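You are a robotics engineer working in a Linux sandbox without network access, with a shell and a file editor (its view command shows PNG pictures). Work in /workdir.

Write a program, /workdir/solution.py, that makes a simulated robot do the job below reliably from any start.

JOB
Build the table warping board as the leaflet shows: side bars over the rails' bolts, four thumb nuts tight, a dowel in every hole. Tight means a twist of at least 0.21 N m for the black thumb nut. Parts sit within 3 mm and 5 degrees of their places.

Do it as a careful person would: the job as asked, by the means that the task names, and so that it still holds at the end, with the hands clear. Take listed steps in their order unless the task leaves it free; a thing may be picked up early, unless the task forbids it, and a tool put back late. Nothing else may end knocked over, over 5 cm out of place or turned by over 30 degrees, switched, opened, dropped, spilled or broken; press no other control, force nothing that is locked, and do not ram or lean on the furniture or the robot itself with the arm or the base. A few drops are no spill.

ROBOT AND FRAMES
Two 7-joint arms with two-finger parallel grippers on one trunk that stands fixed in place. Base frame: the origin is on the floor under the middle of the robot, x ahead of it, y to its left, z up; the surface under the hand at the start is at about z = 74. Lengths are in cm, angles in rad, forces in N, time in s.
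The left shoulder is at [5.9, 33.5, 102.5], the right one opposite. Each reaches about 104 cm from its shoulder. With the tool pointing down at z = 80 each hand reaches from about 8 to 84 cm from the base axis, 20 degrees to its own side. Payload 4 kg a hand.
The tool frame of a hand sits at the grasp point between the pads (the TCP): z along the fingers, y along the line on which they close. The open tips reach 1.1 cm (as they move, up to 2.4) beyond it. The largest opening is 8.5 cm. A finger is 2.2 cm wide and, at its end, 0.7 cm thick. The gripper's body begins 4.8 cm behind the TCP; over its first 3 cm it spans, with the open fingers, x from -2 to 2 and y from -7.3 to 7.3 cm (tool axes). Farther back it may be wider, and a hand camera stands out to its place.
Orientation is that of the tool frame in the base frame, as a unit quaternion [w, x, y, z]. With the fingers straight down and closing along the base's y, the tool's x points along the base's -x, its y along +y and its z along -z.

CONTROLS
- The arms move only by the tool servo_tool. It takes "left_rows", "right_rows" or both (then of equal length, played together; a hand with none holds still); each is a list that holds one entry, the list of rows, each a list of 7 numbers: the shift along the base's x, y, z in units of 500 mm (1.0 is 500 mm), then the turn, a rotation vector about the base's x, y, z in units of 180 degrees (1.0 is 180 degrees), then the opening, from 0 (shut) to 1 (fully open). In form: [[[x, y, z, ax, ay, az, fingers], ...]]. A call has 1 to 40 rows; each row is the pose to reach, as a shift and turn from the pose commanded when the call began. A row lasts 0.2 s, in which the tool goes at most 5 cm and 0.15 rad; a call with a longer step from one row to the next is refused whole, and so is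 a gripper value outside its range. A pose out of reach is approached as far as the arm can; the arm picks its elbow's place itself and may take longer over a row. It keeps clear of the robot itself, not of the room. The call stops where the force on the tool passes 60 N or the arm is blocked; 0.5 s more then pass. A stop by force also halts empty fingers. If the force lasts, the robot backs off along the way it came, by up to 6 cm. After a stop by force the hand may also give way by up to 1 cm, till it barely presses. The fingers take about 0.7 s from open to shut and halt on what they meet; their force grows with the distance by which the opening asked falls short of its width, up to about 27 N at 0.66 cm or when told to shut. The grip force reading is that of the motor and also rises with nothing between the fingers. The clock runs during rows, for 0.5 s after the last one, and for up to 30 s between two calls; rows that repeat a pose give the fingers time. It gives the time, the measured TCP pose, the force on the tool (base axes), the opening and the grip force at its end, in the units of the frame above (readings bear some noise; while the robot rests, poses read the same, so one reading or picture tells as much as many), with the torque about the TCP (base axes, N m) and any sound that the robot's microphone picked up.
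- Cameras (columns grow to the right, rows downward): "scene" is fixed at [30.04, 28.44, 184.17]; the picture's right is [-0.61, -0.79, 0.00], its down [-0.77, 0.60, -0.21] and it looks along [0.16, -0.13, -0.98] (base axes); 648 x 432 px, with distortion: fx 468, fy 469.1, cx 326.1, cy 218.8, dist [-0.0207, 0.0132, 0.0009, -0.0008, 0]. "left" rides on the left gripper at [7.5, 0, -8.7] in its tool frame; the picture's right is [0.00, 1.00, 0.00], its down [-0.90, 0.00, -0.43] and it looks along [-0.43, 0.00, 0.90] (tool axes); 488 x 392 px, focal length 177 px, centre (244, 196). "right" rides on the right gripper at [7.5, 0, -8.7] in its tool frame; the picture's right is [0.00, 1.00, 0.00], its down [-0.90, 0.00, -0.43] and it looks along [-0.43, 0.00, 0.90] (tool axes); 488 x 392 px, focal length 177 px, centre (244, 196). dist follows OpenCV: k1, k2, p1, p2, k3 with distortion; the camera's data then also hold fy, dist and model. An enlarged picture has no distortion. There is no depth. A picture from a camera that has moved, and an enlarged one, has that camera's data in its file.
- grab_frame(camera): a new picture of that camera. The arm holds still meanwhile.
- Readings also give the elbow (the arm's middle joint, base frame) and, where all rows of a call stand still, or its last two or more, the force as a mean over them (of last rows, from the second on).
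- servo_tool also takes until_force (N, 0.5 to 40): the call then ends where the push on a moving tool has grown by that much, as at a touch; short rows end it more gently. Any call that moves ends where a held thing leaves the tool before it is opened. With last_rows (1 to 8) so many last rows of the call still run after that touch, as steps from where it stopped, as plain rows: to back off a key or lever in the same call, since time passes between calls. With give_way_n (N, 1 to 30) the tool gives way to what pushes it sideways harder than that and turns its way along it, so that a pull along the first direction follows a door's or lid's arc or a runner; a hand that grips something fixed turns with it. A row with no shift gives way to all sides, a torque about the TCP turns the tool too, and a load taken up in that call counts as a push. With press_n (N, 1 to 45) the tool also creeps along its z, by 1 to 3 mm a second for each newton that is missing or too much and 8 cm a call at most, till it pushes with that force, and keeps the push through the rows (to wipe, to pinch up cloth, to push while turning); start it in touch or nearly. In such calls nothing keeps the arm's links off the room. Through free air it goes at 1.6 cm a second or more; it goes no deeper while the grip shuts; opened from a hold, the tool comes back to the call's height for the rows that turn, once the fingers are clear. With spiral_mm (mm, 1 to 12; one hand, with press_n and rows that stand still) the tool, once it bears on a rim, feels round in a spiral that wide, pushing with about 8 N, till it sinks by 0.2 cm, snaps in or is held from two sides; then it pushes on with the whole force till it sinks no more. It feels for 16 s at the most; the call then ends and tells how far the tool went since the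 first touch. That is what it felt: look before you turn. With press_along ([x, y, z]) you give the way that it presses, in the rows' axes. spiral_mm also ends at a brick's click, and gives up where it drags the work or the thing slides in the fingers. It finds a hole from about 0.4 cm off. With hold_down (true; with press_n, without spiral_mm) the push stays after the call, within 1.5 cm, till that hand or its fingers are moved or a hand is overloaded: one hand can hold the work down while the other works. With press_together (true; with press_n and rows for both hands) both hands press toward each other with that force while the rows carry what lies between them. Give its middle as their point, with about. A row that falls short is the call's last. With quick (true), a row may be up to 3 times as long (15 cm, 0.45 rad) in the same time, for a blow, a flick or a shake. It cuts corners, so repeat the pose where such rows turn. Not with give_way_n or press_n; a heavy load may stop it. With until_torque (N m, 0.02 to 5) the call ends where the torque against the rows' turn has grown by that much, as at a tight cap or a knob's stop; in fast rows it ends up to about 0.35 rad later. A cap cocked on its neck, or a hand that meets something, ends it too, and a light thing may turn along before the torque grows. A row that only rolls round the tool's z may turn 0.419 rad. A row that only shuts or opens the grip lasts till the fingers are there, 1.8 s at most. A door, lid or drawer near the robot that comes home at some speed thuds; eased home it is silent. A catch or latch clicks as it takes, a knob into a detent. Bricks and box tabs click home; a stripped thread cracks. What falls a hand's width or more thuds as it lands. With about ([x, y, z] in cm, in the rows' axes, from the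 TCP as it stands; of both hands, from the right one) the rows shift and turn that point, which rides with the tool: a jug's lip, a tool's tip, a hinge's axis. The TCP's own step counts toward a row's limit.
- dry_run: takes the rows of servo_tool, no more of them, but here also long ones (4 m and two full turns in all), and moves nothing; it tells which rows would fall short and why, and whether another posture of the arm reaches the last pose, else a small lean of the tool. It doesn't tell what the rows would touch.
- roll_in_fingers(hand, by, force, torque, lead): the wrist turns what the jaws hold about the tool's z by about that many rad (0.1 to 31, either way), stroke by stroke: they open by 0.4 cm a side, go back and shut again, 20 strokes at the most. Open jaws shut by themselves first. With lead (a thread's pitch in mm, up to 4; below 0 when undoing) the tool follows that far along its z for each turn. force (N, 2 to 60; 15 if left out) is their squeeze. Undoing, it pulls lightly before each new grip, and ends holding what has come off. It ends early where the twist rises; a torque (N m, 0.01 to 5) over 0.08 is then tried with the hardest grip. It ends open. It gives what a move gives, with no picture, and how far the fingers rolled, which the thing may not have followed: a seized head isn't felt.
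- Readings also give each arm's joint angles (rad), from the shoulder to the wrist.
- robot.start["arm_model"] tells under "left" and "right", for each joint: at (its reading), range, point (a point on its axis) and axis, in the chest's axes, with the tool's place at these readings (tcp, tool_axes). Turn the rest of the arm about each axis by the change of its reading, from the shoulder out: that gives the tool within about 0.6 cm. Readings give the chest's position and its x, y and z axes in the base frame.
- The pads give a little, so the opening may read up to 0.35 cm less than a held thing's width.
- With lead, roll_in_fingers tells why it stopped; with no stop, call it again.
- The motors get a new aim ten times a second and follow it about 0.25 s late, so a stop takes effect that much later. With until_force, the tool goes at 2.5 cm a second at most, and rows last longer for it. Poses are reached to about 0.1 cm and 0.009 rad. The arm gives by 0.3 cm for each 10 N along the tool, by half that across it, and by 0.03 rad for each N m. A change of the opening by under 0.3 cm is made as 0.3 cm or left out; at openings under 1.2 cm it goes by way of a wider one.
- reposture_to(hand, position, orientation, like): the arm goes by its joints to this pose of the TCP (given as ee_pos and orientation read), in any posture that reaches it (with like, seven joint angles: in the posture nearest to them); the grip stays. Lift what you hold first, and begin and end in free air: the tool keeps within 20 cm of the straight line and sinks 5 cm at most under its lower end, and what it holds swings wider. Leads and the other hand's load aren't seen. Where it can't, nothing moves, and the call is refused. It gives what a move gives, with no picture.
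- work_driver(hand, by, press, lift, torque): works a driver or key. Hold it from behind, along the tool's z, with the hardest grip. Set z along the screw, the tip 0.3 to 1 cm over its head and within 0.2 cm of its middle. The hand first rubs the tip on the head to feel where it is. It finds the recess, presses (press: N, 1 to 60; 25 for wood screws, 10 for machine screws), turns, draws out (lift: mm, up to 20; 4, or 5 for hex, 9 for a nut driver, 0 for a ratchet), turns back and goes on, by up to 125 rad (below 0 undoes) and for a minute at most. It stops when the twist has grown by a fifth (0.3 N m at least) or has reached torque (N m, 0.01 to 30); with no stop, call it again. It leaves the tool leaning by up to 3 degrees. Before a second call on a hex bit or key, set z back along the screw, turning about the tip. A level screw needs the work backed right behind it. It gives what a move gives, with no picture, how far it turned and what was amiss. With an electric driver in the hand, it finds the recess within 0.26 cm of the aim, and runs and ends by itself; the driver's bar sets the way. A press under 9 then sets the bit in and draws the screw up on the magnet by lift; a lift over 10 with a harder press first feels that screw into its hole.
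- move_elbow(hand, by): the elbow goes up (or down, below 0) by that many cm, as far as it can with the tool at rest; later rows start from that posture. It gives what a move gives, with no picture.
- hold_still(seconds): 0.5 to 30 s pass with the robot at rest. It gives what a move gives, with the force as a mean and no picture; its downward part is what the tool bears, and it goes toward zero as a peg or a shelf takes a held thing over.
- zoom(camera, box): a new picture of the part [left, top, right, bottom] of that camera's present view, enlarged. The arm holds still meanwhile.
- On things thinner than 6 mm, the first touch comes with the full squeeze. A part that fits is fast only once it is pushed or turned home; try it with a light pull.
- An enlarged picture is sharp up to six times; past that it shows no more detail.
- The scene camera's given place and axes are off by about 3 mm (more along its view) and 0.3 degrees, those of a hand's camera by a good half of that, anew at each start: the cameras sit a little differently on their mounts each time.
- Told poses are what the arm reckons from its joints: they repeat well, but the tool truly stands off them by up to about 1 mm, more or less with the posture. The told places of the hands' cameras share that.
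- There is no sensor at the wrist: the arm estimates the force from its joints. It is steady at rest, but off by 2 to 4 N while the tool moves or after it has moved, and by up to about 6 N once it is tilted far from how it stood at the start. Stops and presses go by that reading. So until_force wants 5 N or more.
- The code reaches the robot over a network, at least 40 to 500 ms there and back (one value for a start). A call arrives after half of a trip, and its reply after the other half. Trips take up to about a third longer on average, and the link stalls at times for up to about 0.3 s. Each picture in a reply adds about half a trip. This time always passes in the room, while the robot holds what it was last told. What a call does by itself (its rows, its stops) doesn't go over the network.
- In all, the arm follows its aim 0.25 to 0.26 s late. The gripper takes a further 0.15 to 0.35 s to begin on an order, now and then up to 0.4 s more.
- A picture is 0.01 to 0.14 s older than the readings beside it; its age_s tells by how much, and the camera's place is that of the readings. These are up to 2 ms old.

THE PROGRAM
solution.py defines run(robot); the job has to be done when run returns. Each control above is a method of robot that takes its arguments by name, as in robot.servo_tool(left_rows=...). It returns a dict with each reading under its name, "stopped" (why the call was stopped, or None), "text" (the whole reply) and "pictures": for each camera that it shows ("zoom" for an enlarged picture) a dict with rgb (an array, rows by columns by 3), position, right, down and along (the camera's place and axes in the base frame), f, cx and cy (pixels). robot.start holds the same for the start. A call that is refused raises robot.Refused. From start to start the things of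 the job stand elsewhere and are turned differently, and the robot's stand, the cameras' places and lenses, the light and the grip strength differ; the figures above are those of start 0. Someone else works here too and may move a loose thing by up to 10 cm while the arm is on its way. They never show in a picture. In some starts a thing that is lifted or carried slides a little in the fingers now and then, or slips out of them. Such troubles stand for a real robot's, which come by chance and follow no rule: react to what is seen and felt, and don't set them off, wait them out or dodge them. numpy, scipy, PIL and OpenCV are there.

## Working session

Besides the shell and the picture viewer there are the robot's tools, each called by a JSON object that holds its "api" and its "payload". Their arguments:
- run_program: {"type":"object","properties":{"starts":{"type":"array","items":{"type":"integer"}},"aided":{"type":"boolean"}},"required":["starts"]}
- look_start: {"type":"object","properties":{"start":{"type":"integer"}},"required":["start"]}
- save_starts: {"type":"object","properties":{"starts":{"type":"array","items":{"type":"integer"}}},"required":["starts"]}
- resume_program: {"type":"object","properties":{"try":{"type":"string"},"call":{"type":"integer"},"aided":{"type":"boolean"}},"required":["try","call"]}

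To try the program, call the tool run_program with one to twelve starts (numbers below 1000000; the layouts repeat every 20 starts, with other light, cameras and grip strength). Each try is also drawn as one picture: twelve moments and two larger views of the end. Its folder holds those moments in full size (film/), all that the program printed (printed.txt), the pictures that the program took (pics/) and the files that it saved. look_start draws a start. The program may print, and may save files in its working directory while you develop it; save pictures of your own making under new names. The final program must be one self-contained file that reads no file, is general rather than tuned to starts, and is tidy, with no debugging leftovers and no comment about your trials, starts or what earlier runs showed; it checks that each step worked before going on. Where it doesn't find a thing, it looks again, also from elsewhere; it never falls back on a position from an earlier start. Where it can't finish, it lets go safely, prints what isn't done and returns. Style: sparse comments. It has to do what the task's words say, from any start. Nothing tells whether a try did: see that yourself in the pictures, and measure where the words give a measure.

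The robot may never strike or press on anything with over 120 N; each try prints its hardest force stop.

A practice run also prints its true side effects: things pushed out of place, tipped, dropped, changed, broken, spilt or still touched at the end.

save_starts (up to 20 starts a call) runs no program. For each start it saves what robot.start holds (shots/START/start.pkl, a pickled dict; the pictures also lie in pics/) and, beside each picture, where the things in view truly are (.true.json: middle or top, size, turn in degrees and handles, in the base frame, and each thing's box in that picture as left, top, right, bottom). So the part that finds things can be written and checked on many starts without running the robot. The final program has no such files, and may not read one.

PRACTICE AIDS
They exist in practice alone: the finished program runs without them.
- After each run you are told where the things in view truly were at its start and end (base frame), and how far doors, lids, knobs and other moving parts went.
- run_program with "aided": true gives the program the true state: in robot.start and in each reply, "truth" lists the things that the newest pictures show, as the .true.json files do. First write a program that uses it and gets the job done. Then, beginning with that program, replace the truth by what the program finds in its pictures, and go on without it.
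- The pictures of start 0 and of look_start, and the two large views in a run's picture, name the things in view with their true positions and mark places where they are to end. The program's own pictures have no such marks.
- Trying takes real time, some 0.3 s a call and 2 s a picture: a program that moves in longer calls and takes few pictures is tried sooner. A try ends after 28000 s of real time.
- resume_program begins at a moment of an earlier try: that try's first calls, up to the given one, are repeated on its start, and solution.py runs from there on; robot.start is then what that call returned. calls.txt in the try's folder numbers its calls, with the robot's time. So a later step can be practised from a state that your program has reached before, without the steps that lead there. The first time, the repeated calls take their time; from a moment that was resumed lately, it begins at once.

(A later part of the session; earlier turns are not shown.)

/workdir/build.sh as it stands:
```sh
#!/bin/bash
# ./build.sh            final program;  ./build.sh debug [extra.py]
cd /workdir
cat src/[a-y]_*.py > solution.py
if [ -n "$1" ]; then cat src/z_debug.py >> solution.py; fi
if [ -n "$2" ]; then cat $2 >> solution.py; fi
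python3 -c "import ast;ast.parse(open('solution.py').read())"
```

```bash
cd /workdir && cat src/f_plan.py src/g_bench.py src/h_frame.py
```

```text
# Places in the frame of the head rail; the bolts are listed in the order in which they get their nuts.
FOOT_PLACE = Pose.flat([0, -24, 0], 0)
BAR_PLACES = {"right": Pose.flat([16, -12, 0], PI / 2), "left": Pose.flat([-16, -12, 0], PI / 2)}
BOLTS = (("head", "right"), ("foot", "right"), ("head", "left"), ("foot", "left"))
SHAPES = {"head": HEAD, "right": BAR, "left": BAR, "foot": FOOT}
TABLE, BOARD = 74.0, 0.6


def bolt_place(rail, bar):
    return np.array([16.0 if bar == "right" else -16.0, 0.0 if rail == "head" else -24.0, THICK])


class Ground:
    """Where the table has been seen bare."""
    STEP = 0.25

    def __init__(self, z):
        self.grid = plane_grid([50, 10, z], (45, 75), self.STEP)
        self.bare = np.zeros(self.grid.shape[:2], bool)

    def add(self, view):
        near = np.linalg.norm(self.grid - view.origin, axis=-1) < 70
        self.bare |= ndimage.binary_opening(near & bare_table(view, self.grid, 0.8), iterations=2)

    def room(self, head):
        """Distance from each cell to what is not bare (below zero inside), once the head rail is away."""
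        local = np.abs(head.inverse()(self.grid))
        bare = self.bare | (local[..., 0] < HEAD.length / 2 + 1.0) & (local[..., 1] < 3.6)
        specks, count = ndimage.label(~bare)
        bare |= np.isin(specks, np.flatnonzero(np.bincount(specks.ravel(), minlength=count) < 30))
        return self.STEP * (ndimage.distance_transform_edt(bare) - ndimage.distance_transform_edt(~bare))

    def at(self, image, points):
        cells = np.round((points[..., :2] - self.grid[0, 0, :2]) / self.STEP).astype(int)
        return image[np.clip(cells[..., 0], 0, image.shape[0] - 1), np.clip(cells[..., 1], 0, image.shape[1] - 1)]


def choose_site(ground, head, dowels, arms):
    """The pose of the head rail that leaves most room around the board and has all bolts within reach."""
    lines = (([-16, 0], [16, 0], 4.0), ([-16, -24], [16, -24], 3.0), ([16, -24], [16, 0], 2.8),
             ([-16, -24], [-16, 0], 2.7), ([-17.5, -25.5], [17.5, -25.5], 1.2), ([17.5, -25.5], [17.5, 1.5], 1.2),
             ([-17.5, -25.5], [-17.5, 1.5], 1.2), ([16, -14], [16, -10], 4.2))
    spots = np.vstack([np.linspace([*a, 0], [*b, 0], 17) for a, b, _ in lines])
    needs, room = np.repeat([need for _, _, need in lines], 17), ground.room(head)
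    bolts = np.array([bolt_place(*bolt) for bolt in BOLTS])
    handles = np.array([[0, 0, 0], FOOT_PLACE.pos] + [place.pos for place in BAR_PLACES.values()])

    def spare(places, yaw):
        def world(points):
            return places[:, None] + points @ about_z(yaw).T

        margins = [(ground.at(room, world(spots)) - needs).min(1),
                   np.max([arm.reach_margin(world(bolts) + 2.7 * UP) for arm in arms], 0).min(1),
                   arms[0].reach_margin(world(handles) + 3 * UP).min(1)]
        if len(dowels):
            margins.append(apart(world(np.vstack([bolts, handles]))[:, :, None], dowels).min((1, 2)) - 7.8)
        return np.min(margins, 0)

    if spare(head.pos[None], head.yaw)[0] > 0.6 and abs(wrap(head.yaw + PI / 2)) < 0.4 and head.tilt < 0.015:
        return Pose.flat(head.pos, head.yaw)
    places = plane_grid([55, 15, ground.grid[0, 0, 2]], (15, 22), 0.5).reshape(-1, 3)
    options = []
    for yaw in np.linspace(-0.3, 0.3, 21) - PI / 2:
        margin = spare(places, yaw)
        worth = np.minimum(margin, 1.5) - 0.02 * apart(places, head.pos) - abs(yaw + PI / 2)
        options.append((worth.max(), Pose.flat(places[worth.argmax()], yaw)))
    return max(options, key=lambda option: option[0])[1]


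def hand_skin(opening):
    """Points on the fingers, knuckles, body and camera, from the middle of the fingertips."""
    jaw = opening / 2
    boxes = [(-1.1, 1.1, jaw, jaw + 0.7, 0, 0), (-1.1, 1.1, jaw, jaw + 1.35, 0.65, 2.8),
             (-1.4, 1.4, jaw, jaw + 3.2, 3.9, 4.7), (-2, 2, 0, jaw + 4, 5.5, 6.4), (-2, 2, 0, 7.0, 7.2, 11),
             (-5.5, -3, 0, 1.7, 10.3, 14), (6.3, 9.9, 0, 1.6, 10.4, 13), (-3.8, 3.8, 0, 3.8, 11.9, 18)]
    points = []
    for x0, x1, y0, y1, low, high in boxes:
        spans = [np.linspace(a, b, int((b - a) / step) + 2) for a, b, step in ((x0, x1, 1), (y0, y1, 1), (low, high, 2))]
        points += [(x, side * y, -h) for x, y, h in itertools.product(*spans) for side in (-1, 1)
                   if x in (x0, x1) or y in (y0, y1) or h == low]
    return np.unique(points, axis=0)


def clearance(skin, tips, angles, obstacles):
    """Level gap between the hand and upright cylinders (x, y, radius, top) as it comes straight down."""
    points = tips + skin @ tool_axes(angles).T
    obstacles = obstacles[apart(obstacles, tips) < 20]
    points = points[points[:, 2] < obstacles[:, 3].max(initial=0) + 0.4]
    gaps = apart(points[:, None], obstacles) - obstacles[:, 2]
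    return np.where(points[:, None, 2] < obstacles[:, 3] + 0.4, gaps, np.inf).min(initial=5.0)


def low_route(waypoints, body, obstacles):
    """Poses along the waypoints that keep the body (points in the tool's frame) just clear of all that is under it."""
    poses = [waypoints[0]]
    for a, b in zip(waypoints, waypoints[1:]):
        count = int(max(apart(a, b) / 2.0, np.abs(b - a)[3:].sum() / 0.1)) + 1
        poses += list(np.linspace(a, b, count + 1)[1:])
    poses = np.array(poses)
    for pose in poses:
        points = at_height(pose, 0) + body @ tool_axes(pose[3:]).T
        near = obstacles[apart(obstacles, pose) < apart(points, pose).max() + 4]
        under = np.where(apart(points[:, None], near) < near[:, 2] + 1.0, near[:, 3], 0)
        pose[2] = (under.max(1, initial=TABLE + 1.2) - points[:, 2]).max() + 1.0
    poses[:, 2] = ndimage.maximum_filter1d(poses[:, 2], 3)
    return poses


def cylinders(tops, radius):
    tops = np.reshape(tops, (-1, 3))
    return np.c_[tops[:, :2], np.full(len(tops), radius), tops[:, 2]]


CLEAR_HEIGHT = 90.5
LOOKOUTS = np.array([(44, 45), (44, 15), (44, -20), (58, 45), (58, 15), (58, -20), (32, 15), (34, -16), (34, 50),
                     (44, 68), (44, -42)], float)
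RACK_TOP = TABLE + RACK_FOOT + DOWEL_LENGTH


def attempt(step, recover, tries):
    """Runs a step until it goes through without trouble."""
    for left in range(tries - 1, -1, -1):
        try:
            return step()
        except Trouble as trouble:
            log("TROUBLE", trouble)
            if not left:
                raise
            recover()


class Bench:
    """The two arms and what is known of the things on the table."""

    def __init__(self, robot):
        self.robot = robot
        self.arms = self.left, self.right = Arm(robot, "left"), Arm(robot, "right")
        self.left.partner, self.right.partner = self.right, self.left
        self.beams = {}
        self.rack, self.rack_body = np.zeros((0, 3)), np.zeros((0, 3))
        self.standing = np.zeros((0, 3))
        self.nuts = np.zeros((0, 3))

    def nearest_arm(self, point):
        return max(self.arms, key=lambda arm: min(arm.reach_margin(point), 6) + 2 * arm.calibrated
                   - 0.01 * apart(arm.pos, point))

    def lookout(self, place):
        """Takes a hand high over a place, or as near to that as it gets."""
        arm = self.left if place[1] > 0 else self.right
        arm.travel(arm.pose(at_height(place, 108), PI), 100, opening=FULL_OPENING)
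        return arm

    def lookouts(self, near):
        """Takes a hand to one lookout after the other, the nearest first."""
        for place in LOOKOUTS[np.argsort(apart(LOOKOUTS, near))]:
            yield self.lookout(place)

    def let_go(self):
        """Sets down whatever the hands hold and takes them up."""
        for arm in self.arms:
            if arm.holds:
                arm.move(rest=5)
            if arm.holds:
                arm.lower(TABLE + 2.7, speed=2.5)
                arm.grip(arm.width + 1.2)
            if arm.pos[2] < CLEAR_HEIGHT:
                arm.rise(CLEAR_HEIGHT - arm.aim[2])

    def carry(self, arm, load, routes, skip=None):
        """Takes the load (points in the tool's frame) by the lowest of the routes, so that it could not fall far."""
        width, obstacles = arm.width, self.obstacles(skip)
        body = np.vstack([load, hand_skin(width) + tip_depth(width) * UP])
        routes = [low_route([arm.aim, *route], body, obstacles) for route in routes]
        poses = min(routes, key=lambda poses: np.sum(poses[:, 2] - poses[:, 2].min() + 4)
                    + 100 * sum(arm.reach_margin(pose[:3], pose[3:]) < 0 for pose in poses))
        log("carry", len(poses), poses[:, 2].round(1).tolist())
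        arrived = arm.follow(poses[:1], speed=5) and arm.follow(poses[1:], speed=12)
        arm.check_hold(width, "load")
        if not arrived:
            raise Trouble("a load met something on its way")

    def pick_out(self, name, views):
        """The best match for a beam in the pictures that is not one of the other beams."""
        shape = SHAPES[name]
        taken = [pose(SHAPES[other].spine()) for other, pose in self.beams.items() if other != name]
        found = [result for view in views for result in find_beams(view, shape, TABLE + BOARD / 2)]
        for score, pose in sorted(found, key=lambda result: -result[0]):
            spine = pose(shape.spine())[:, None]
            if score > 0.7 and all(np.median(apart(spine, other).min(1)) > 2 for other in taken):
                return pose
        return None

    def measure(self, arm, name, pose):
        """A beam's exact pose from close above, or None if it is not there."""
        shape = SHAPES[name]
        arm.go(arm.viewpoint(pose(THICK * UP), 16, arm.yaw_near(pose.pos, pose.yaw + PI / 2, PI)), CLEAR_HEIGHT)
        view = arm.look(pose(shape.corners), 2.0)
        return fit_beam(view, shape, pose)

    def locate(self, name):
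        """Looks for a beam where it was last seen, then all around."""
        last = self.beams.get(name)
        pose = last and self.measure(self.left, name, last)
        lookouts = self.lookouts(last.pos if last else LOOKOUTS[0])
        while pose is None:
            arm = next(lookouts, None)
            if arm is None:
                raise Trouble(f"the {SHAPES[name].name} is nowhere to be seen")
            guess = self.pick_out(name, [arm.look()])
            pose = guess and self.measure(self.left, name, guess)
        log("located", name, pose.pos.round(3).tolist(), np.degrees(pose.yaw).round(2), round(pose.tilt, 3))
        self.beams[name] = pose
        return pose

    def measure_frame(self, arm, bars=tuple(BAR_PLACES), wide=False):
        """Measures the rails and these bars against each other in one picture; tells whether all were there."""
        head = self.beams["head"]
        yaw = arm.yaw_near(head.pos, head.yaw + PI / 2, PI)
        arm.go(arm.viewpoint(head([0, -12, THICK]), 27, yaw, 3.5), CLEAR_HEIGHT, opening=FULL_OPENING)
        view = arm.look(np.vstack([head(HEAD.corners), (head * FOOT_PLACE)(FOOT.corners)]), 1.5)
        names, poses, found = ("head", "foot", *bars), {}, True
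        for name in names:
            shape, pose = SHAPES[name], self.beams[name]
            pose = Pose.flat(pose.pos, pose.yaw)
            pose = best_near(view, shape, best_near(view, shape, pose, 3.0, 0.3) if wide else pose)
            poses[name], inliers = fit_edges([view], shape, pose, LEVEL, shape.uppermost if bars else None)
            found &= borne_out(shape, inliers, len(self.standing) > 0) and abs(poses[name].pos[2] - TABLE) < 0.45
        if found:
            level = np.mean([poses[name].pos[2] for name in bars or names])
            for name, pose in poses.items():
                self.beams[name] = fit_edges([view], SHAPES[name], Pose.flat(at_height(pose.pos, level), pose.yaw),
                                             LEVEL * [1, 1, 0.01, 1, 1, 1], SHAPES[name].uppermost, (0.15, 0.1))[0]
        head = self.beams["head"]
        log("frame", found, head.pos.round(2).tolist(), np.degrees(head.yaw).round(2), *[(name, (head.inverse() * self.beams[name]).pos[:2].round(2).tolist(), float(np.degrees(wrap(self.beams[name].yaw - head.yaw, PI / 2)).round(2))) for name in names[1:]])
        return found

    def follow_frame(self):
        """Finds the joined frame anew."""
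        arm = self.nearest_arm(self.beams["head"]([0, -12, 30]))
        if self.measure_frame(arm) or self.measure_frame(arm, wide=True):
            return
        before = self.beams["head"]
        change = self.locate("head") * before.inverse()
        self.beams.update({name: change * self.beams[name] for name in ("foot", *BAR_PLACES)})
        if not self.measure_frame(arm, wide=True):
            raise Trouble("the frame is not where it was")

    def foot_errors(self):
        """How far the foot rail's bolts are off their places, along and across the head rail."""
        bolts = [[16, 0, 0], [-16, 0, 0]]
        return np.abs((self.beams["head"].inverse() * self.beams["foot"])(bolts) - FOOT_PLACE(bolts)).max(0)[:2]

    def survey(self):
        """Gets a first idea of where everything is; gives the pictures."""
        views = [View(arm.lens, arm.pos, arm.mount) for arm in self.arms]
        views += [self.lookout(place).look() for place in LOOKOUTS[2::-1]]
        for name in SHAPES:
            pose = self.pick_out(name, views[3:])
            if pose is not None:
                self.beams[name] = pose
        return views

    def find_rack(self):
        """Finds the dowels in the rack from two sides, first from afar if need be."""
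        places = self.lookouts(LOOKOUTS[2])
        centre = self.rack.mean(0) if len(self.rack) else None
        while True:
            if centre is not None:
                arm, views = self.nearest_arm(at_height(centre, 100)), []
                for turn in (-0.9, 0.9):
                    arm.go(arm.viewpoint(centre, 17, arm.easy_yaw(centre) + turn), 98, opening=FULL_OPENING)
                    views.append(arm.look(centre, 13))
                self.rack = self.in_rack(spot_dowels(views, centre, 16)[0])
                log("rack", len(self.rack), self.rack[:, :2].round(1).tolist())
                if len(self.rack):
                    self.rack_body = np.vstack([self.rack_body, self.rack - (RACK_TOP - TABLE - 2.6) * UP])
                    return
            arm = next(places, None)
            if arm is None:
                raise Trouble("no dowel is to be seen")
            middle, views = at_height(arm.pos + [4, 0, 0], RACK_TOP), []
            for shift in (0, 9):
                arm.move(arm.aim[:3] + [0, shift, 0])
                views.append(arm.look(middle, 17))
            tops = self.in_rack(spot_dowels(views, middle, 22)[0])
            centre = np.median(tops, 0) if len(tops) else None

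    def in_rack(self, tops):
        tops = tops[apart(tops[:, None], self.standing).min(1, initial=9) > 1.5]
        return tops[apart(tops, np.median(tops, 0)) < 15] if len(tops) else tops

    def spot_nuts(self, arm):
        """Notes what looks like a nut in enlarged pictures from where the hand is."""
        for ahead, aside in itertools.product((11, -5), (-9, 9)):
            view = arm.look(at_height(arm.pos + [ahead, aside, 0], TABLE), 12)
            for point, score in zip(*spot_nuts(view, TABLE + 1.8)):
                if score > 0.8 and apart(self.nuts, point).min(initial=9) > 2:
                    log("nut?", point, score)
                    self.nuts = np.vstack([self.nuts, point])

    def obstacles(self, skip=None):
        """Everything known as upright cylinders."""
        parts = [self.dowels(), cylinders(self.rack_body, 2.9), cylinders(self.nuts + 0.2 * UP, NUT_RADIUS + 0.2)]
        for name, pose in self.beams.items():
            if name != skip:
                parts.append(cylinders(pose(SHAPES[name].spine()), 2.1))
                if name not in BAR_PLACES:
                    parts.append(cylinders(pose([[x, 0, THICK + NUT_HEIGHT] for x in (-16, 16)]), NUT_RADIUS))
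        return np.vstack(parts)

    def dowels(self):
        return cylinders(np.vstack([self.rack, self.standing]), DOWEL_RADIUS + 0.05)


class FrameWork:
    """Lays out the rails and sets the side bars over their bolts."""

    def __init__(self, bench):
        self.bench, self.arm, self.beams = bench, bench.left, bench.beams
        self.site, self.laid, self.homes, self.trim = None, [], {}, np.zeros(3)

    def build(self):
        bench = self.bench
        ground = Ground(TABLE)
        for view in bench.survey():
            ground.add(view)
        attempt(bench.find_rack, bench.let_go, 2)
        bench.spot_nuts(bench.lookout(bench.rack.mean(0) - [8, 0, 0]))
        attempt(lambda: calibrate(self.arm, bench.locate("right"), CLEAR_HEIGHT), bench.let_go, 3)
        head = bench.locate("head")
        self.site = choose_site(ground, head, bench.rack, bench.arms)
        log("site", self.site.pos, np.degrees(self.site.yaw))
        if "left" in self.beams and self.beams["left"].pos[1] < self.beams["right"].pos[1]:
            self.beams.update(left=self.beams["right"], right=self.beams["left"])
        for _ in range(16):
            if attempt(self.advance, bench.let_go, 5):
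                return
        raise Trouble("the frame does not come together")

    def advance(self):
        """Does the next thing that the frame lacks; tells whether it is complete."""
        bench = self.bench
        in_place = "foot" in self.beams and bench.foot_errors().max() < 1
        if not (in_place and bench.measure_frame(self.arm, self.laid)):
            for name in ("head", "foot", *self.laid):
                bench.locate(name)
        self.laid = [name for name in self.laid if self.seated(name)]
        loose = [name for name in BAR_PLACES if name not in self.laid]
        amiss = self.rail_amiss()
        if amiss:
            rails = np.vstack([self.beams[rail](HEAD.spine()) for rail in ("head", "foot")] + [amiss[1](HEAD.spine())])
            for name in loose:
                if name in self.homes and apart(bench.locate(name)(BAR.spine())[:, None], rails).min() < 4.5:
                    return self.shift(name, self.homes[name])
            return self.shift(*amiss)
        if loose:
            name = loose[0]
            self.homes.setdefault(name, bench.locate(name))
            first, second = self.bolts(name)
            self.shift(name, Pose.flat((first + second) / 2, np.arctan2(*(first - second)[1::-1])), True)
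            self.laid.append(name)
        return not loose

    def bolts(self, bar):
        return np.array([self.beams[rail](BAR_PLACES[bar].pos * [1, 0, 0]) for rail in ("head", "foot")])

    def seated(self, bar):
        ends = self.beams[bar]([[-12, 0, 0], [12, 0, 0]])
        return apart(ends[:, None], self.bolts(bar)).min(0).max() < 0.3 and ends[:, 2].max() < TABLE + 0.6

    def rail_amiss(self):
        """A rail that is not in its place, with that place; None if both are."""
        head = self.beams["head"]
        if not self.laid and (apart(head(HEAD.corners), self.site(HEAD.corners)).max() > 0.7 or head.tilt > 0.012):
            return "head", self.site
        along, across = self.bench.foot_errors()
        if along < 0.15 and across < (0.08, 0.14, 0.25)[len(self.laid)]:
            return None
        if max(along, across) < 0.4 and not self.homes:
            self.trim -= 0.6 * ((head.inverse() * self.beams["foot"]).pos - FOOT_PLACE.pos) * [1, 1, 0]
        return "foot", head * FOOT_PLACE * Pose.flat(self.trim, 0)

    def shift(self, name, goal, over_bolts=False):
        """Takes a beam to its goal."""
        arm, shape, pose = self.arm, SHAPES[name], self.beams[name]
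        goals = [goal, goal * Pose.flat([0, 0, 0], PI)] if shape is BAR else [goal]
        yaws = arm.yaw_near(pose.pos, pose.yaw, PI) + np.array([-PI, 0, PI])

        def strain(option):
            turn = wrap(option[1].yaw - pose.yaw) + option[2]
            ends = option[0] - arm.easy_yaw(pose.pos), option[0] + turn - arm.easy_yaw(goal.pos)
            return np.abs(ends).max() + 0.2 * abs(turn)

        yaw, goal, extra = min(itertools.product(yaws, goals, (0, -2 * PI, 2 * PI)), key=strain)
        held = self.pick(name, yaw)
        end = arm.pose_for(goal, held, yaw + wrap(goal.yaw - pose.yaw) + extra)
        if name == "foot" and self.laid:
            arm.go(end, speed=2)
        else:
            self.carry(name, held, end)
            held = arm.hand.inverse() * fit_held_beam(arm.look(arm.pos - UP, 9), shape, arm.hand * held)
            self.set_down(shape, goal, held, over_bolts)
        self.beams[name] = goal
        arm.grip(5.0)
        arm.rise(5)

    def pick(self, name, yaw):
        """Grips a beam by its middle, or near that where there is more room; gives its pose in the hand."""
        arm, shape, pose = self.arm, SHAPES[name], self.beams[name]
        pose = pose if pose.tilt > 0.02 else Pose.flat(pose.pos, pose.yaw)
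        axes = pose.axes @ tool_axes((PI * round(wrap(yaw - pose.yaw) / PI), 0, 0))
        angles, obstacles = tool_angles(axes, yaw), self.bench.obstacles(skip=name)

        def worth(option):
            tips = pose([option[0], 0, 0.85])
            reach = arm.reach_margin(tips + tip_depth(4) * UP, angles)
            return min(clearance(hand_skin(option[1]), tips, angles, obstacles), reach, 0.3) - 0.02 * abs(option[0])

        offset, opening = max(itertools.product((0, 2, -2, 4, -4, 6, -6), (5.6, 4.7)), key=worth)
        tips = pose([offset, 0, 0.85])
        grasp = tips - tip_depth(4) * axes[:, 2]
        arm.go(np.r_[grasp - 3 * axes[:, 2], angles], CLEAR_HEIGHT, opening=opening)
        if not shows(arm.look(tips, 9), shape, pose):
            raise Trouble(f"the {shape.name} has moved")
        if arm.lower(grasp, speed=2.5, force=8) > 0.4:
            raise Trouble(f"something is in the way at the {shape.name}")
        arm.grip(0)
        arm.check_hold(4.0, shape.name)
        held = arm.hand.inverse() * pose
        return Pose(held.pos * [1, 0, 1], np.round(held.axes))

    def carry(self, name, held, end):
        """Carries a beam to above its goal, and turns it where the frame leaves room."""
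        arm, shape = self.arm, SHAPES[name]
        start, legs = np.r_[arm.aim[:4], 0, 0], []
        turning = abs(end[3] - start[3]) > 0.7
        if turning or abs(end[1] - start[1]) > 15:
            x, y, _ = self.site([0, -16, 0])
            y = y if turning else end[1]
            legs = [np.r_[x, start[1:]], np.r_[x, y, start[2:]], np.r_[x, y, end[2:]]]
        along = np.arange(-shape.length / 2, shape.length / 2 + 0.1)
        try:
            self.bench.carry(arm, held([(x, y, 0) for x in along for y in (-2, 2)]), [[start, *legs, end]], name)
        finally:
            self.beams[name] = Pose.flat(at_height(arm.hand(held.pos), TABLE), (arm.hand * held).yaw)

    def set_down(self, shape, goal, held, over_bolts):
        arm = self.arm
        target = arm.pose_for(goal, held)
        hover = 0.4 + (BOLT_TOP - LAP) * over_bolts
        arm.settle(target + [0, 0, hover, 0, 0, 0], held(shape.spine()[[0, -1]]), 0.05, speed=6)
        gap = arm.lower(target[2] - 0.3, speed=1.2) - 0.3
        log("down", gap)
        for _ in range(2):
            if over_bolts and arm.pos[2] > target[2] + 0.4:
                arm.move(press_n=10, spiral_mm=3, rest=2)
                log("spiral", arm.pos[2] - target[2])
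```

```bash
cd /workdir && cat src/i_nuts.py src/j_dowels.py src/k_run.py src/z_debug.py
```

```text
NUT_WIDTH, NUT_LEAD, NUT_TORQUE = 2.68, 0.1, 0.33
NUT_BODY = NUT_RADIUS * circle(8) - NUT_HEIGHT * UP
PITCHES = (0, 0.15, -0.15, 0.3, -0.3, 0.45, -0.45, 0.6, -0.6, 0.78, -0.78)


def detours(start, end):
    """The straight way and ways that swing out to either side of it."""
    way = end - start
    aside = np.r_[unit(np.arctan2(way[1], way[0]) + PI / 2), 0, 0, 0]
    return [[end]] + [[start + share * way + swing * aside, end]
                      for share in (0.0, 0.25, 0.5) for swing in (-20, -12, -6, 6, 12, 20)]


class NutWork:
    """Sets the thumb nuts on the bolts and runs them tight."""

    def __init__(self, bench):
        self.bench, self.beams = bench, bench.beams
        self.brought = set()
        self.skins = {opening: hand_skin(opening) for opening in (4.2, 3.4)}

    def fit_all(self):
        bench = self.bench
        attempt(lambda: calibrate(bench.right, bench.locate("right"), CLEAR_HEIGHT), bench.let_go, 3)
        attempt(bench.find_rack, bench.let_go, 2)
        for bolt in BOLTS:
            attempt(lambda: self.fit(bolt), self.recover, 8)

    def recover(self):
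        """Looks for the nut where the lower hand is."""
        place = min(self.bench.arms, key=lambda arm: arm.pos[2]).pos
        self.bench.let_go()
        self.bench.spot_nuts(self.bench.lookout(np.maximum(place - [3, 0, 0], [32, -40, 0])))

    def fit(self, bolt):
        self.bench.follow_frame()
        for _ in range(4):
            if bolt not in self.brought:
                self.bring(bolt)
        self.tighten(bolt)
        for _ in range(3):
            if len(self.brought) > 1 or self.square(bolt):
                break

    def bolt_point(self, bolt):
        """Where a bolt passes the upper face of its bar."""
        rail, bar = bolt
        on_rail = self.beams[rail](bolt_place("head", bar))
        on_bar = self.beams[bar]([12 * np.sign(self.beams[bar].inverse()(on_rail)[0]), 0, THICK])
        return on_bar + np.clip(on_rail - on_bar, -0.1, 0.1) / 2

    def examine(self, arm, point):
        """The pose of the upper face of the nut near a point, from two pictures; None if there is no nut."""
        arm.go(arm.viewpoint(point, 15.5, ahead=5.5), CLEAR_HEIGHT, opening=FULL_OPENING)
        views = [arm.look(point, 4.5)]
        spots = spot_nuts(views[0], point[2])[0]
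        spots = spots[apart(spots, point) < 2.5]
        nut, share = fit_nut(views, Pose.flat(spots[0] if len(spots) else point, 0), 0.5, 0.05)
        log("nut 1", nut.pos, round(share, 2))
        if share < 0.55 and not len(spots):
            return None
        eye = views[0].origin - arm.pos
        places = [at_height(nut.pos - eye + way, arm.aim[2]) for way in 7.5 * circle(8)]
        places = [place for place in places if arm.reach_margin(place, arm.aim[3:]) > 0] or [arm.aim[:3]]

        def worth(place):
            sight = np.linspace(nut.pos, (nut.pos + place + eye) / 2, 6)
            return apart(sight[:, None], self.bench.dowels()).min(initial=3) + 0.5 * min(apart(place, arm.pos), 8)

        arm.move(max(places, key=worth))
        views.append(arm.look(nut.pos, 3.0))
        nut, share = fit_loose_nut(views, nut(-NUT_SIDE / 2 * UP))
        log("nut 2", nut.pos, round(nut.tilt, 3), round(share, 2))
        return nut if share > 0.68 and nut.pos[2] > TABLE + 0.8 else None

    def loose_nuts(self, bolt):
        """Finds nuts one by one: first those on the frame, then those that lie well for this bolt."""
        bench = self.bench
        places = bench.lookouts(bench.rack.mean(0) - [8, 0, 0])
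        fitted = np.reshape([self.bolt_point(other) for other in self.brought], (-1, 3))
        passed = fitted
        while True:
            spots = bench.nuts[apart(bench.nuts[:, None], passed).min(1, initial=9) > 2]
            if len(spots):
                on_frame = np.abs(self.beams["head"].inverse()(spots) - [0, -12, 0])[:, :2] < [21, 17]
                far = apart(spots, bench.left.shoulder) * (1 if bolt[1] == "right" else -1)
                point = spots[np.argmax(far + 200 * on_frame.all(1))]
                arm = bench.nearest_arm(at_height(point, CLEAR_HEIGHT))
                nut = self.examine(arm, point)
                passed = np.vstack([passed, point])
                bench.nuts = bench.nuts[apart(bench.nuts, point) > 0]
                if nut is not None and apart(fitted, nut.pos).min(initial=9) > 1:
                    bench.nuts = np.vstack([bench.nuts[apart(bench.nuts, nut.pos) > 2.5], nut.pos])
                    passed = np.vstack([passed, nut.pos])
                    yield nut, arm.look(nut.pos, 6.0)
            elif (arm := next(places, None)) is not None:
                bench.spot_nuts(arm)
            else:
                return

    def grasps(self, nut, view):
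        """The ways to take a nut, best first: gap to other things, arm, opening, pose and pitch against the nut."""
        grid = plane_grid(at_height(nut.pos, TABLE + BOARD), 5.0, 0.5)
        raised = ~bare_table(view, grid, 2.0) & (apart(grid, nut.pos) > NUT_RADIUS + 0.5)
        around = np.vstack([self.bench.obstacles(), cylinders(grid[raised] - 0.25 * UP, 0.1)])
        around = around[(apart(around, nut.pos) > 0.01) & (apart(around, nut.pos) < 18)]
        options = []
        for pitch, spin, depth in itertools.product(PITCHES, np.arange(24) * PI / 12, (1.1, 0.7)):
            axes = nut.axes @ tool_axes((spin, pitch, 0))
            tips = nut(-(depth - 0.7 * abs(np.sin(pitch))) * UP) + 0.5 * abs(np.sin(pitch)) * axes[:, 2]
            if axes[2, 2] > -0.66 or abs(axes[2, 1]) > 0.5:
                continue
            for opening, skin in self.skins.items():
                if (tips + skin @ axes.T)[:, 2].min() < TABLE + 0.1:
                    continue
                gap = clearance(skin, tips, tool_angles(axes, 0), around)
                for arm in self.bench.arms:
                    grasp = np.r_[tips - tip_depth(NUT_WIDTH) * axes[:, 2], tool_angles(axes, arm.easy_yaw(tips))]
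                    turn = abs(grasp[3] - arm.easy_yaw(tips))
                    reach = min(arm.reach_margin(at_height(grasp, z), grasp[3:]) for z in (grasp[2], CLEAR_HEIGHT))
                    if turn < 2.3 and reach > 0.5:
                        worth = 4 * min(gap, 0.5) + depth - 1.5 * abs(pitch) + 0.2 * opening - 0.03 * turn
                        options.append((worth, gap, arm, opening, grasp, pitch))
        return [option[1:] for option in sorted(options, key=lambda option: -option[0])]

    def landing_yaw(self, arm, pitch, point):
        """A yaw at which this hand can set a nut level on a point, or None."""
        dowels = self.bench.dowels()
        for yaw in arm.easy_yaw(point) + np.array([0, 0.5, -0.5, 1, -1, 1.5, -1.5, 2, -2]):
            poses = [facing(point + 2 * UP + back * unit(yaw), 1.4, (yaw, pitch, 0), 0) for back in (0, 2)]
            if all(arm.reach_margin(pose[:3] + lift * UP, pose[3:]) > 0.5 for pose in poses for lift in (0, 11)) \
                    and all(clearance(self.skins[4.2], pose[:3] - 2.4 * UP, pose[3:], dowels) > 0.8 for pose in poses):
                return yaw
        return None

    def plan(self, bolt):
        """A nut and a way to take it to the bolt, or else to a place inside the frame that both arms reach."""
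        relay = self.beams["head"]([6, -12, 0])
        tight_ones = []
        for nut, view in self.loose_nuts(bolt):
            nut = nut if nut.tilt > 0.08 else Pose.flat(nut.pos, 0)
            options = self.grasps(nut, view)
            for point, steepest_pitch in ((self.bolt_point(bolt), 0.3), (relay, 1)):
                yaws = {(arm, pitch): self.landing_yaw(arm, pitch, point) for arm in self.bench.arms
                        for pitch in PITCHES if abs(pitch) <= steepest_pitch}
                for gap, arm, opening, grasp, pitch in options:
                    if yaws.get((arm, pitch)) is not None:
                        found = nut, arm, opening, grasp, pitch, yaws[arm, pitch], relay if point is relay else None
                        if gap > 0.15:
                            return found
                        tight_ones.append((gap, found))
        if not tight_ones:
            raise Trouble("no thumb nut is to be seen within reach")
        return max(tight_ones, key=lambda entry: entry[0])[1]

    def bring(self, bolt):
        nut, arm, opening, grasp, pitch, yaw, relay = self.plan(bolt)
        log("plan", arm.side, opening, grasp[:3], np.degrees(grasp[3:]), pitch, np.degrees(yaw), relay)
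        held = self.pick(arm, nut, opening, grasp, pitch)
        if relay is None:
            self.put_on(arm, held, self.bolt_point(bolt), yaw)
            self.brought.add(bolt)
        else:
            end = arm.pose_for(Pose.flat(relay + NUT_HEIGHT * UP, yaw), held, yaw)
            self.bench.carry(arm, held(NUT_BODY), detours(arm.aim, end))
            arm.lower(end[2] - 0.3)
            self.bench.nuts = np.vstack([self.bench.nuts, relay + NUT_HEIGHT * UP])
        arm.grip(4.0)
        arm.rise(3)

    def pick(self, arm, nut, opening, grasp, pitch):
        """Grips a nut; gives its pose in the hand."""
        across = tool_axes(grasp[3:])[:, 1]
        back = np.r_[UP - across[2] * across, 0, 0, 0]
        arm.go(grasp + 3 * back, CLEAR_HEIGHT, opening=opening, speed=12)
        found, share = fit_nut([arm.look(nut.pos, 3.0)], nut, (0.4, 0.4, 0.05), 0.01)
        log("nut 3", found.pos - nut.pos, share)
        if share < 0.6:
            raise Trouble("the thumb nut has moved")
        grasp = grasp + np.r_[found.pos - nut.pos, 0, 0, 0]
        arm.go(grasp + 1.6 * back, speed=6)
        if arm.lower(grasp[:3], force=8) > 0.3:
            raise Trouble("something is in the way at the thumb nut")
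        arm.grip(0)
        arm.check_hold(NUT_WIDTH, "thumb nut")
        self.bench.nuts = self.bench.nuts[apart(self.bench.nuts, nut.pos) > 1]
        return Pose(arm.hand.inverse()(found.pos) * [1, 0, 1], tool_axes((0, pitch, 0)).T)

    def put_on(self, arm, held, point, yaw):
        """Carries the nut in the fingers to a bolt and lowers it over the tip."""
        def above(gap, back):
            top = point + (BOLT_TOP - THICK + NUT_HEIGHT + gap) * UP + back * unit(yaw)
            return arm.pose_for(Pose.flat(top, yaw), held, yaw)

        def see():
            arm.check_hold(NUT_WIDTH, "thumb nut")
            view = arm.look([point, arm.hand(held.pos)], 2.5)
            nut, share = fit_nut([view], arm.hand * held, (0.3, 0.1, 0.25), (0.01, 0.1))
            log("in hand", (arm.hand * held).inverse()(nut.pos), round(nut.tilt, 3), round(share, 2), nut.pos - point)
            if share < 0.6:
                raise Trouble("the thumb nut cannot be made out in the fingers")
            return view, arm.hand.inverse() * nut

        def sunk():
            return arm.hand(held.pos)[2] < point[2] + BOLT_TOP - THICK + NUT_HEIGHT - 0.25

        self.bench.carry(arm, held(NUT_BODY), detours(arm.aim, above(1.3, 2.0)))
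        for _ in range(3):
            arm.go(above(1.3, 2.0), speed=6)
            view, held = see()
            before = point
            point, clear = fit_bolt(view, point)
            log("bolt", point - before, round(clear, 2))
            if clear < 0.5:
                raise Trouble("the bolt is not where it was")
            # The hand gives a little toward its camera as it presses.
            arm.settle(above(0.3, 0.06), [held(-NUT_HEIGHT * UP)], speed=6)
            arm.lower(above(-0.9, 0)[2], speed=1.0)
            log("nut down", arm.hand(held.pos)[2] - point[2] - 2.4)
            if not sunk():
                arm.move(press_n=8, spiral_mm=4, press_along=[0, 0, -1], rest=2)
                log("spiral", arm.hand(held.pos) - point - 2.4 * UP)
            held = see()[1]
            if sunk() and arm.hand(held.pos)[2] > point[2] + NUT_HEIGHT + 0.2 and apart(arm.hand(held.pos), point) < 1:
                return
            arm.rise(1.5, speed=4)
        raise Trouble("the thumb nut does not go over its bolt")

    def nut_on_bolt(self, bolt):
        """The arm that serves a bolt, and the pose of the nut on it."""
        point = self.bolt_point(bolt) + 1.7 * UP
        arm = self.bench.nearest_arm(point + 1.4 * UP)
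        nut = self.examine(arm, point)
        if nut is None or apart(nut.pos, point) > 1.1 or abs(nut.pos[2] - point[2]) > 0.65 or nut.tilt > 0.25:
            self.brought.discard(bolt)
            raise Trouble("the thumb nut is not on its bolt")
        log("on bolt", nut.pos - self.bolt_point(bolt))
        return arm, nut

    def over_nut(self, bolt):
        """Takes a hand down around the nut on a bolt; gives the arm and that pose."""
        arm, nut = self.nut_on_bolt(bolt)
        pose = arm.pose(nut.pos + (tip_depth(NUT_WIDTH) - 1.0) * UP, arm.easy_yaw(nut.pos) + 1.2)
        arm.go(pose + [0, 0, 1.8, 0, 0, 0], CLEAR_HEIGHT, opening=4.2, speed=12)
        if arm.lower(pose[2], force=8) > 0.3:
            raise Trouble("something is in the way at a bolt")
        return arm, pose

    def run_down(self, arm, pose):
        """Turns the nut until it has twice stood the full twist."""
        total, stops = 0.0, 0
        while stops < 2:
            if total > 80:
                raise Trouble("a thumb nut does not come tight")
            arm.go(pose - [0, 0, min(total, 45) * NUT_LEAD / (2 * PI), 0, 0, 0], opening=4.2)
            reply = self.bench.robot.roll_in_fingers(hand=arm.side, by=5.1, force=15, torque=NUT_TORQUE,
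                                                     lead=10 * NUT_LEAD)
            arm.read(reply)
            arm.adopt()
            arm.opening = arm.width
            rolled, stop = abs(reply.get("fingers rolled", 0)), reply["stopped"] or ""
            if stop and "twist" not in stop:
                raise Trouble(f"a thumb nut could not be turned ({stop})")
            total += max(rolled, 1.0)
            stops = (stops + 1 if rolled < 1.0 else 1) if stop else 0
            log("rolled", round(rolled, 2), round(total, 1), stops, arm.pos - pose[:3])
        arm.rise(3, opening=4.2)

    def tighten(self, bolt):
        self.run_down(*self.over_nut(bolt))
        if self.nut_on_bolt(bolt)[1].pos[2] > self.bolt_point(bolt)[2] + NUT_HEIGHT + 0.33:
            raise Trouble("a thumb nut stops short of its bar")

    def square(self, bolt):
        """The first tight nut sets the frame's angles: if they are off, it is eased, moved and tightened again."""
        self.bench.follow_frame()
        head = self.beams["head"]
        shear = head.inverse()(self.beams["foot"].pos)[0]
        if abs(shear) < 0.14:
            return True
        arm, pose = self.over_nut(bolt)
        arm.move(yaw=pose[3] - 1.2)
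        arm.grip(0)
        arm.move(pose[:3] + 0.02 * UP, pose[3])
        pose[:3] += shear * head.axes[:, 0]
        arm.move(pose[:3], speed=1, rest=2)
        arm.grip(4.2)
        self.run_down(arm, pose)
        return False


DOWEL_GAP = 2.8
GRASP_BELOW_TOP = 1.5
HOLES = [(name, k) for name in ("head", "foot", "left", "right") for k in range(len(SHAPES[name].holes))]


def standing_dowel(top):
    return Pose.flat(top - DOWEL_LENGTH * UP, 0)


class DowelWork:
    """Takes the dowels from the rack to the holes."""

    def __init__(self, bench):
        self.bench, self.beams = bench, bench.beams
        self.filled = []
        self.skin = hand_skin(DOWEL_GAP)

    def fill_all(self):
        bench = self.bench
        bench.follow_frame()
        for hole in HOLES:
            attempt(lambda: self.fill(hole), self.recover, 6)

    def recover(self):
        self.bench.let_go()
        self.bench.follow_frame()
        self.bench.find_rack()

    def hole_point(self, hole):
        return self.beams[hole[0]](SHAPES[hole[0]].holes[hole[1]])

    def grasp(self, arm, top, pitch, others):
        """A pose for the hand on a standing dowel that is in reach and clear of the others, or None."""
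        for turn in (0, 0.4, -0.4, 0.8, -0.8, 1.2, -1.2, 1.6, -1.6):
            pose = facing(top - GRASP_BELOW_TOP * UP, 0.9, (arm.easy_yaw(top) + turn, pitch, 0), 0)
            tips = pose[:3] + tip_depth(DOWEL_GAP) * tool_axes(pose[3:])[:, 2]
            if (min(arm.reach_margin(at_height(pose, z), pose[3:]) for z in (pose[2], RACK_TOP + 6)) > 0.5
                    and clearance(self.skin, tips, pose[3:], others[apart(others, top) > 1.5]) > 0.4):
                return pose
        return None

    def plan(self, point):
        """The arm, the dowel, and the poses for taking it and for setting it in, as upright as can be."""
        bench = self.bench
        others = bench.dowels()
        for pitch, arm in itertools.product((0, 0.15, -0.15, 0.3, -0.3, 0.45, 0.6), bench.arms[::-1]):
            end = self.grasp(arm, point + (DOWEL_LENGTH - HOLE_DEPTH) * UP, pitch, others)
            if end is not None:
                for top in bench.rack[np.argsort(apart(bench.rack, point))]:
                    start = self.grasp(arm, top, pitch, others)
                    if start is not None:
                        return arm, top, start, end
        raise Trouble("no dowel can be brought to a hole")

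    def fill(self, hole):
        bench = self.bench
        arm, top, start, end = self.plan(self.hole_point(hole))
        log("DOWEL", hole, arm.side, top, np.degrees(start[3:5]), np.degrees(end[3]))
        held = self.pick(arm, top, start)
        point = self.insert(arm, hole, held, end[3:])
        top = point + (DOWEL_LENGTH - HOLE_DEPTH) * UP
        view = arm.look([point, top], 2.0)
        dowel = fit_dowel([view], standing_dowel(top), (0.15, 0.15, 0.05), 0.02)
        sides, _, upper = outline_match(view, dowel)
        log("stands", dowel(DOWEL_LENGTH * UP) - top, round(dowel.tilt, 3), round(sides, 2), round(upper, 2))
        if sides < 0.4:
            raise Trouble("the dowel does not stand in its hole")
        self.filled.append(hole)
        bench.standing = np.vstack([bench.standing, top])

    def pick(self, arm, top, grasp):
        """Draws a dowel out of the rack; gives its pose in the hand."""
        bench = self.bench
        arm.go(grasp + [0, 0, 5.5, 0, 0, 0], CLEAR_HEIGHT, opening=DOWEL_GAP)
        view = arm.look(top, 2.5)
        found, share = fit_circle(view, -paleness(blurred(view.rgb, 1.0)), top - 0.2 * UP, DOWEL_RADIUS, 0.7)
        dowel = fit_dowel([view], standing_dowel(at_height(found, top[2])), (0.2, 0.2, 0.03), 0.02)
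        sides, _, upper = outline_match(view, dowel)
        log("in rack", found - top, share, dowel(DOWEL_LENGTH * UP) - top, round(dowel.tilt, 3), round(sides, 2), round(upper, 2))
        if sides < 0.4 or upper < 0.4:
            raise Trouble("the dowel has moved")
        shift = (dowel((DOWEL_LENGTH - GRASP_BELOW_TOP) * UP) - top) * [1, 1, 0]
        grasp[:3] += shift
        arm.go(grasp + [0, 0, 3.6, 0, 0, 0], speed=8)
        if arm.lower(grasp[2], speed=2.5, force=8) > 0.4:
            raise Trouble("something is in the way at a dowel")
        arm.grip(0)
        arm.check_hold(2 * DOWEL_RADIUS, "dowel")
        bench.rack = bench.rack[apart(bench.rack, top) > 1.5]
        held = arm.hand.inverse() * Pose.flat(top + shift - DOWEL_LENGTH * UP, arm.angles[0])
        return Pose(held.pos * [1, 0, 1], held.axes)

    def insert(self, arm, hole, held, angles):
        """Carries the dowel to a hole and pushes it home; gives the place of the hole."""
        def above(point, gap, back=0.0):
            hand = Pose.flat(point + gap * UP + back * unit(angles[0]), angles[0]) * held.inverse()
            return np.r_[hand.pos, tool_angles(hand.axes, angles[0])]

        point = self.hole_point(hole)
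        self.bench.carry(arm, held(0.3 * circle(4)), detours(arm.aim, above(point, 1.5, 1.0)))
        for count in range(4):
            arm.go(above(point, 1.5, 1.0), speed=8)
            arm.check_hold(2 * DOWEL_RADIUS, "dowel")
            dowel = arm.hand * held
            view = arm.look([point, dowel.pos, dowel(DOWEL_LENGTH * UP)], 2.0)
            found = fit_dowel([view], dowel, (0.15, 0.05, 0.25), (0.005, 0.03), (0.5, 0.25, 0.12, 0.07))
            log("in hand", dowel.inverse()(found.pos), dowel.inverse()(found(DOWEL_LENGTH * UP)), outline_match(view, found))
            held = arm.hand.inverse() * found
            seen, share = fit_circle(view, np.log(np.maximum(wood_light(blurred(view.rgb, 1.0)), 0) + 6), point,
                                     HOLE_RADIUS, 0.8)
            log("hole", seen - point, share)
            if share < 0.4:
                raise Trouble("the hole is not where it was")
            point = seen
            arm.settle(above(point, 0.3), [held.pos], 0.05, speed=8)
            home = above(point, -HOLE_DEPTH)[2]
            log("dowel down", arm.lower(home - 0.8, speed=2.0) - 0.8)
            if arm.pos[2] > home + 1.2 and count:
                arm.move(press_n=8, spiral_mm=3, press_along=[0, 0, -1], rest=2)
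                log("spiral", arm.pos[2] - home)
            if arm.pos[2] < home + 1.2:
                log("pushed", arm.lower(home - 0.8, speed=1.5, force=12) - 0.8)
                break
            arm.rise(1.5, speed=4)
        else:
            raise Trouble("the dowel does not go into its hole")
        arm.grip(DOWEL_GAP)
        arm.rise(5.5)
        return point


def run(robot):
    bench = Bench(robot)
    steps = (("the frame", FrameWork(bench).build), ("the thumb nuts", NutWork(bench).fit_all),
             ("the dowels", DowelWork(bench).fill_all))
    for index, (_, step) in enumerate(steps):
        try:
            step()
        except (Trouble, robot.Refused) as trouble:
            print(f"Not done: {', '.join(name for name, _ in steps[index:])} ({trouble}).")
            break
    for step in (bench.let_go, bench.left.park, bench.right.park):
        try:
            step()
        except (Trouble, robot.Refused) as trouble:
            print(f"Not done: clearing the hands away ({trouble}).")


# ---- debug only
import pickle as _pk, time as _tm
np.set_printoptions(suppress=True, precision=2, linewidth=200)
_n = [0]
_log = open('log.txt', 'w', buffering=1)
_print = print
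def log(*a): _print(*a, file=_log)
def print(*a): log('>>', *a); _print(*a)
_calls = [0]
def dump(view, name=''):
    d = dict(view.__dict__); d['rgb'] = d['rgb'].astype(np.uint8)
    _pk.dump(d, open(f'v{_n[0]:03d}{name}.pkl', 'wb')); _n[0] += 1
_read = Arm.read
def _rd(self, reply):
    _read(self, reply)
    extra = [l for l in reply['text'].split('\n') if not l.startswith(('left_', 'right_', 'chest', 'clock', 'left joints', 'right joints'))]
    log(f"  [{reply['clock']:.0f}] {self.side[0]}", self.pos, np.degrees(self.angles).round(1), 'F', self.force, 'M', reply[self.side+'_moment'], 'w', self.width, 'j', self.joints.round(1), reply['stopped'] or '', *extra)
Arm.read = _rd
_look = Arm.look
def _lk(self, *a, **k):
    v = _look(self, *a, **k); log('  view', _n[0]); dump(v); return v
Arm.look = _lk
def save_state(bench, **more):
    d = dict(beams={k: (p.pos, p.axes) for k, p in bench.beams.items()}, rack=bench.rack, rack_body=bench.rack_body, standing=bench.standing, nuts=bench.nuts, mounts=[a.mount for a in bench.arms], cal=[a.calibrated for a in bench.arms], **more)
    _pk.dump(d, open(f'state{_calls[0]:04d}.pkl', 'wb')); log('STATE', _calls[0])
def load_state(bench, d):
    bench.beams.update({k: Pose(*p) for k, p in d['beams'].items()})
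    bench.rack, bench.standing, bench.nuts = (np.array(d[k], float).reshape(-1, 3) for k in ('rack', 'standing', 'nuts'))
    bench.rack_body = np.array(d.get('rack_body', []), float).reshape(-1, 3)
    for a, m, c in zip(bench.arms, d['mounts'], d['cal']): a.mount, a.calibrated = np.array(m), c
class _Count:
    def __init__(self, robot): self._r = robot
    def __getattr__(self, k):
        v = getattr(self._r, k)
        if k in ('start', 'Refused'): return v
        def f(**a):
            _calls[0] += 1
            return v(**a)
        return f
_init = Bench.__init__
def _bi(self, robot): _init(self, _Count(robot))
Bench.__init__ = _bi
def _wrap(cls, name, **extra):
    f = getattr(cls, name)
    def g(self, *a):
        save_state(self.bench, step=name, args=a, **{k: getattr(self, k) for k in extra})
        return f(self, *a)
    setattr(cls, name, g)
_wrap(NutWork, 'fit_all'); _wrap(NutWork, 'fit', brought=1); _wrap(DowelWork, 'fill', filled=1)
```

```bash
cd /workdir && ./build.sh d && cp -r src bak/src_026 && ls runs | tail -3
```

```text
024_start5
024_start7
025_start19
```

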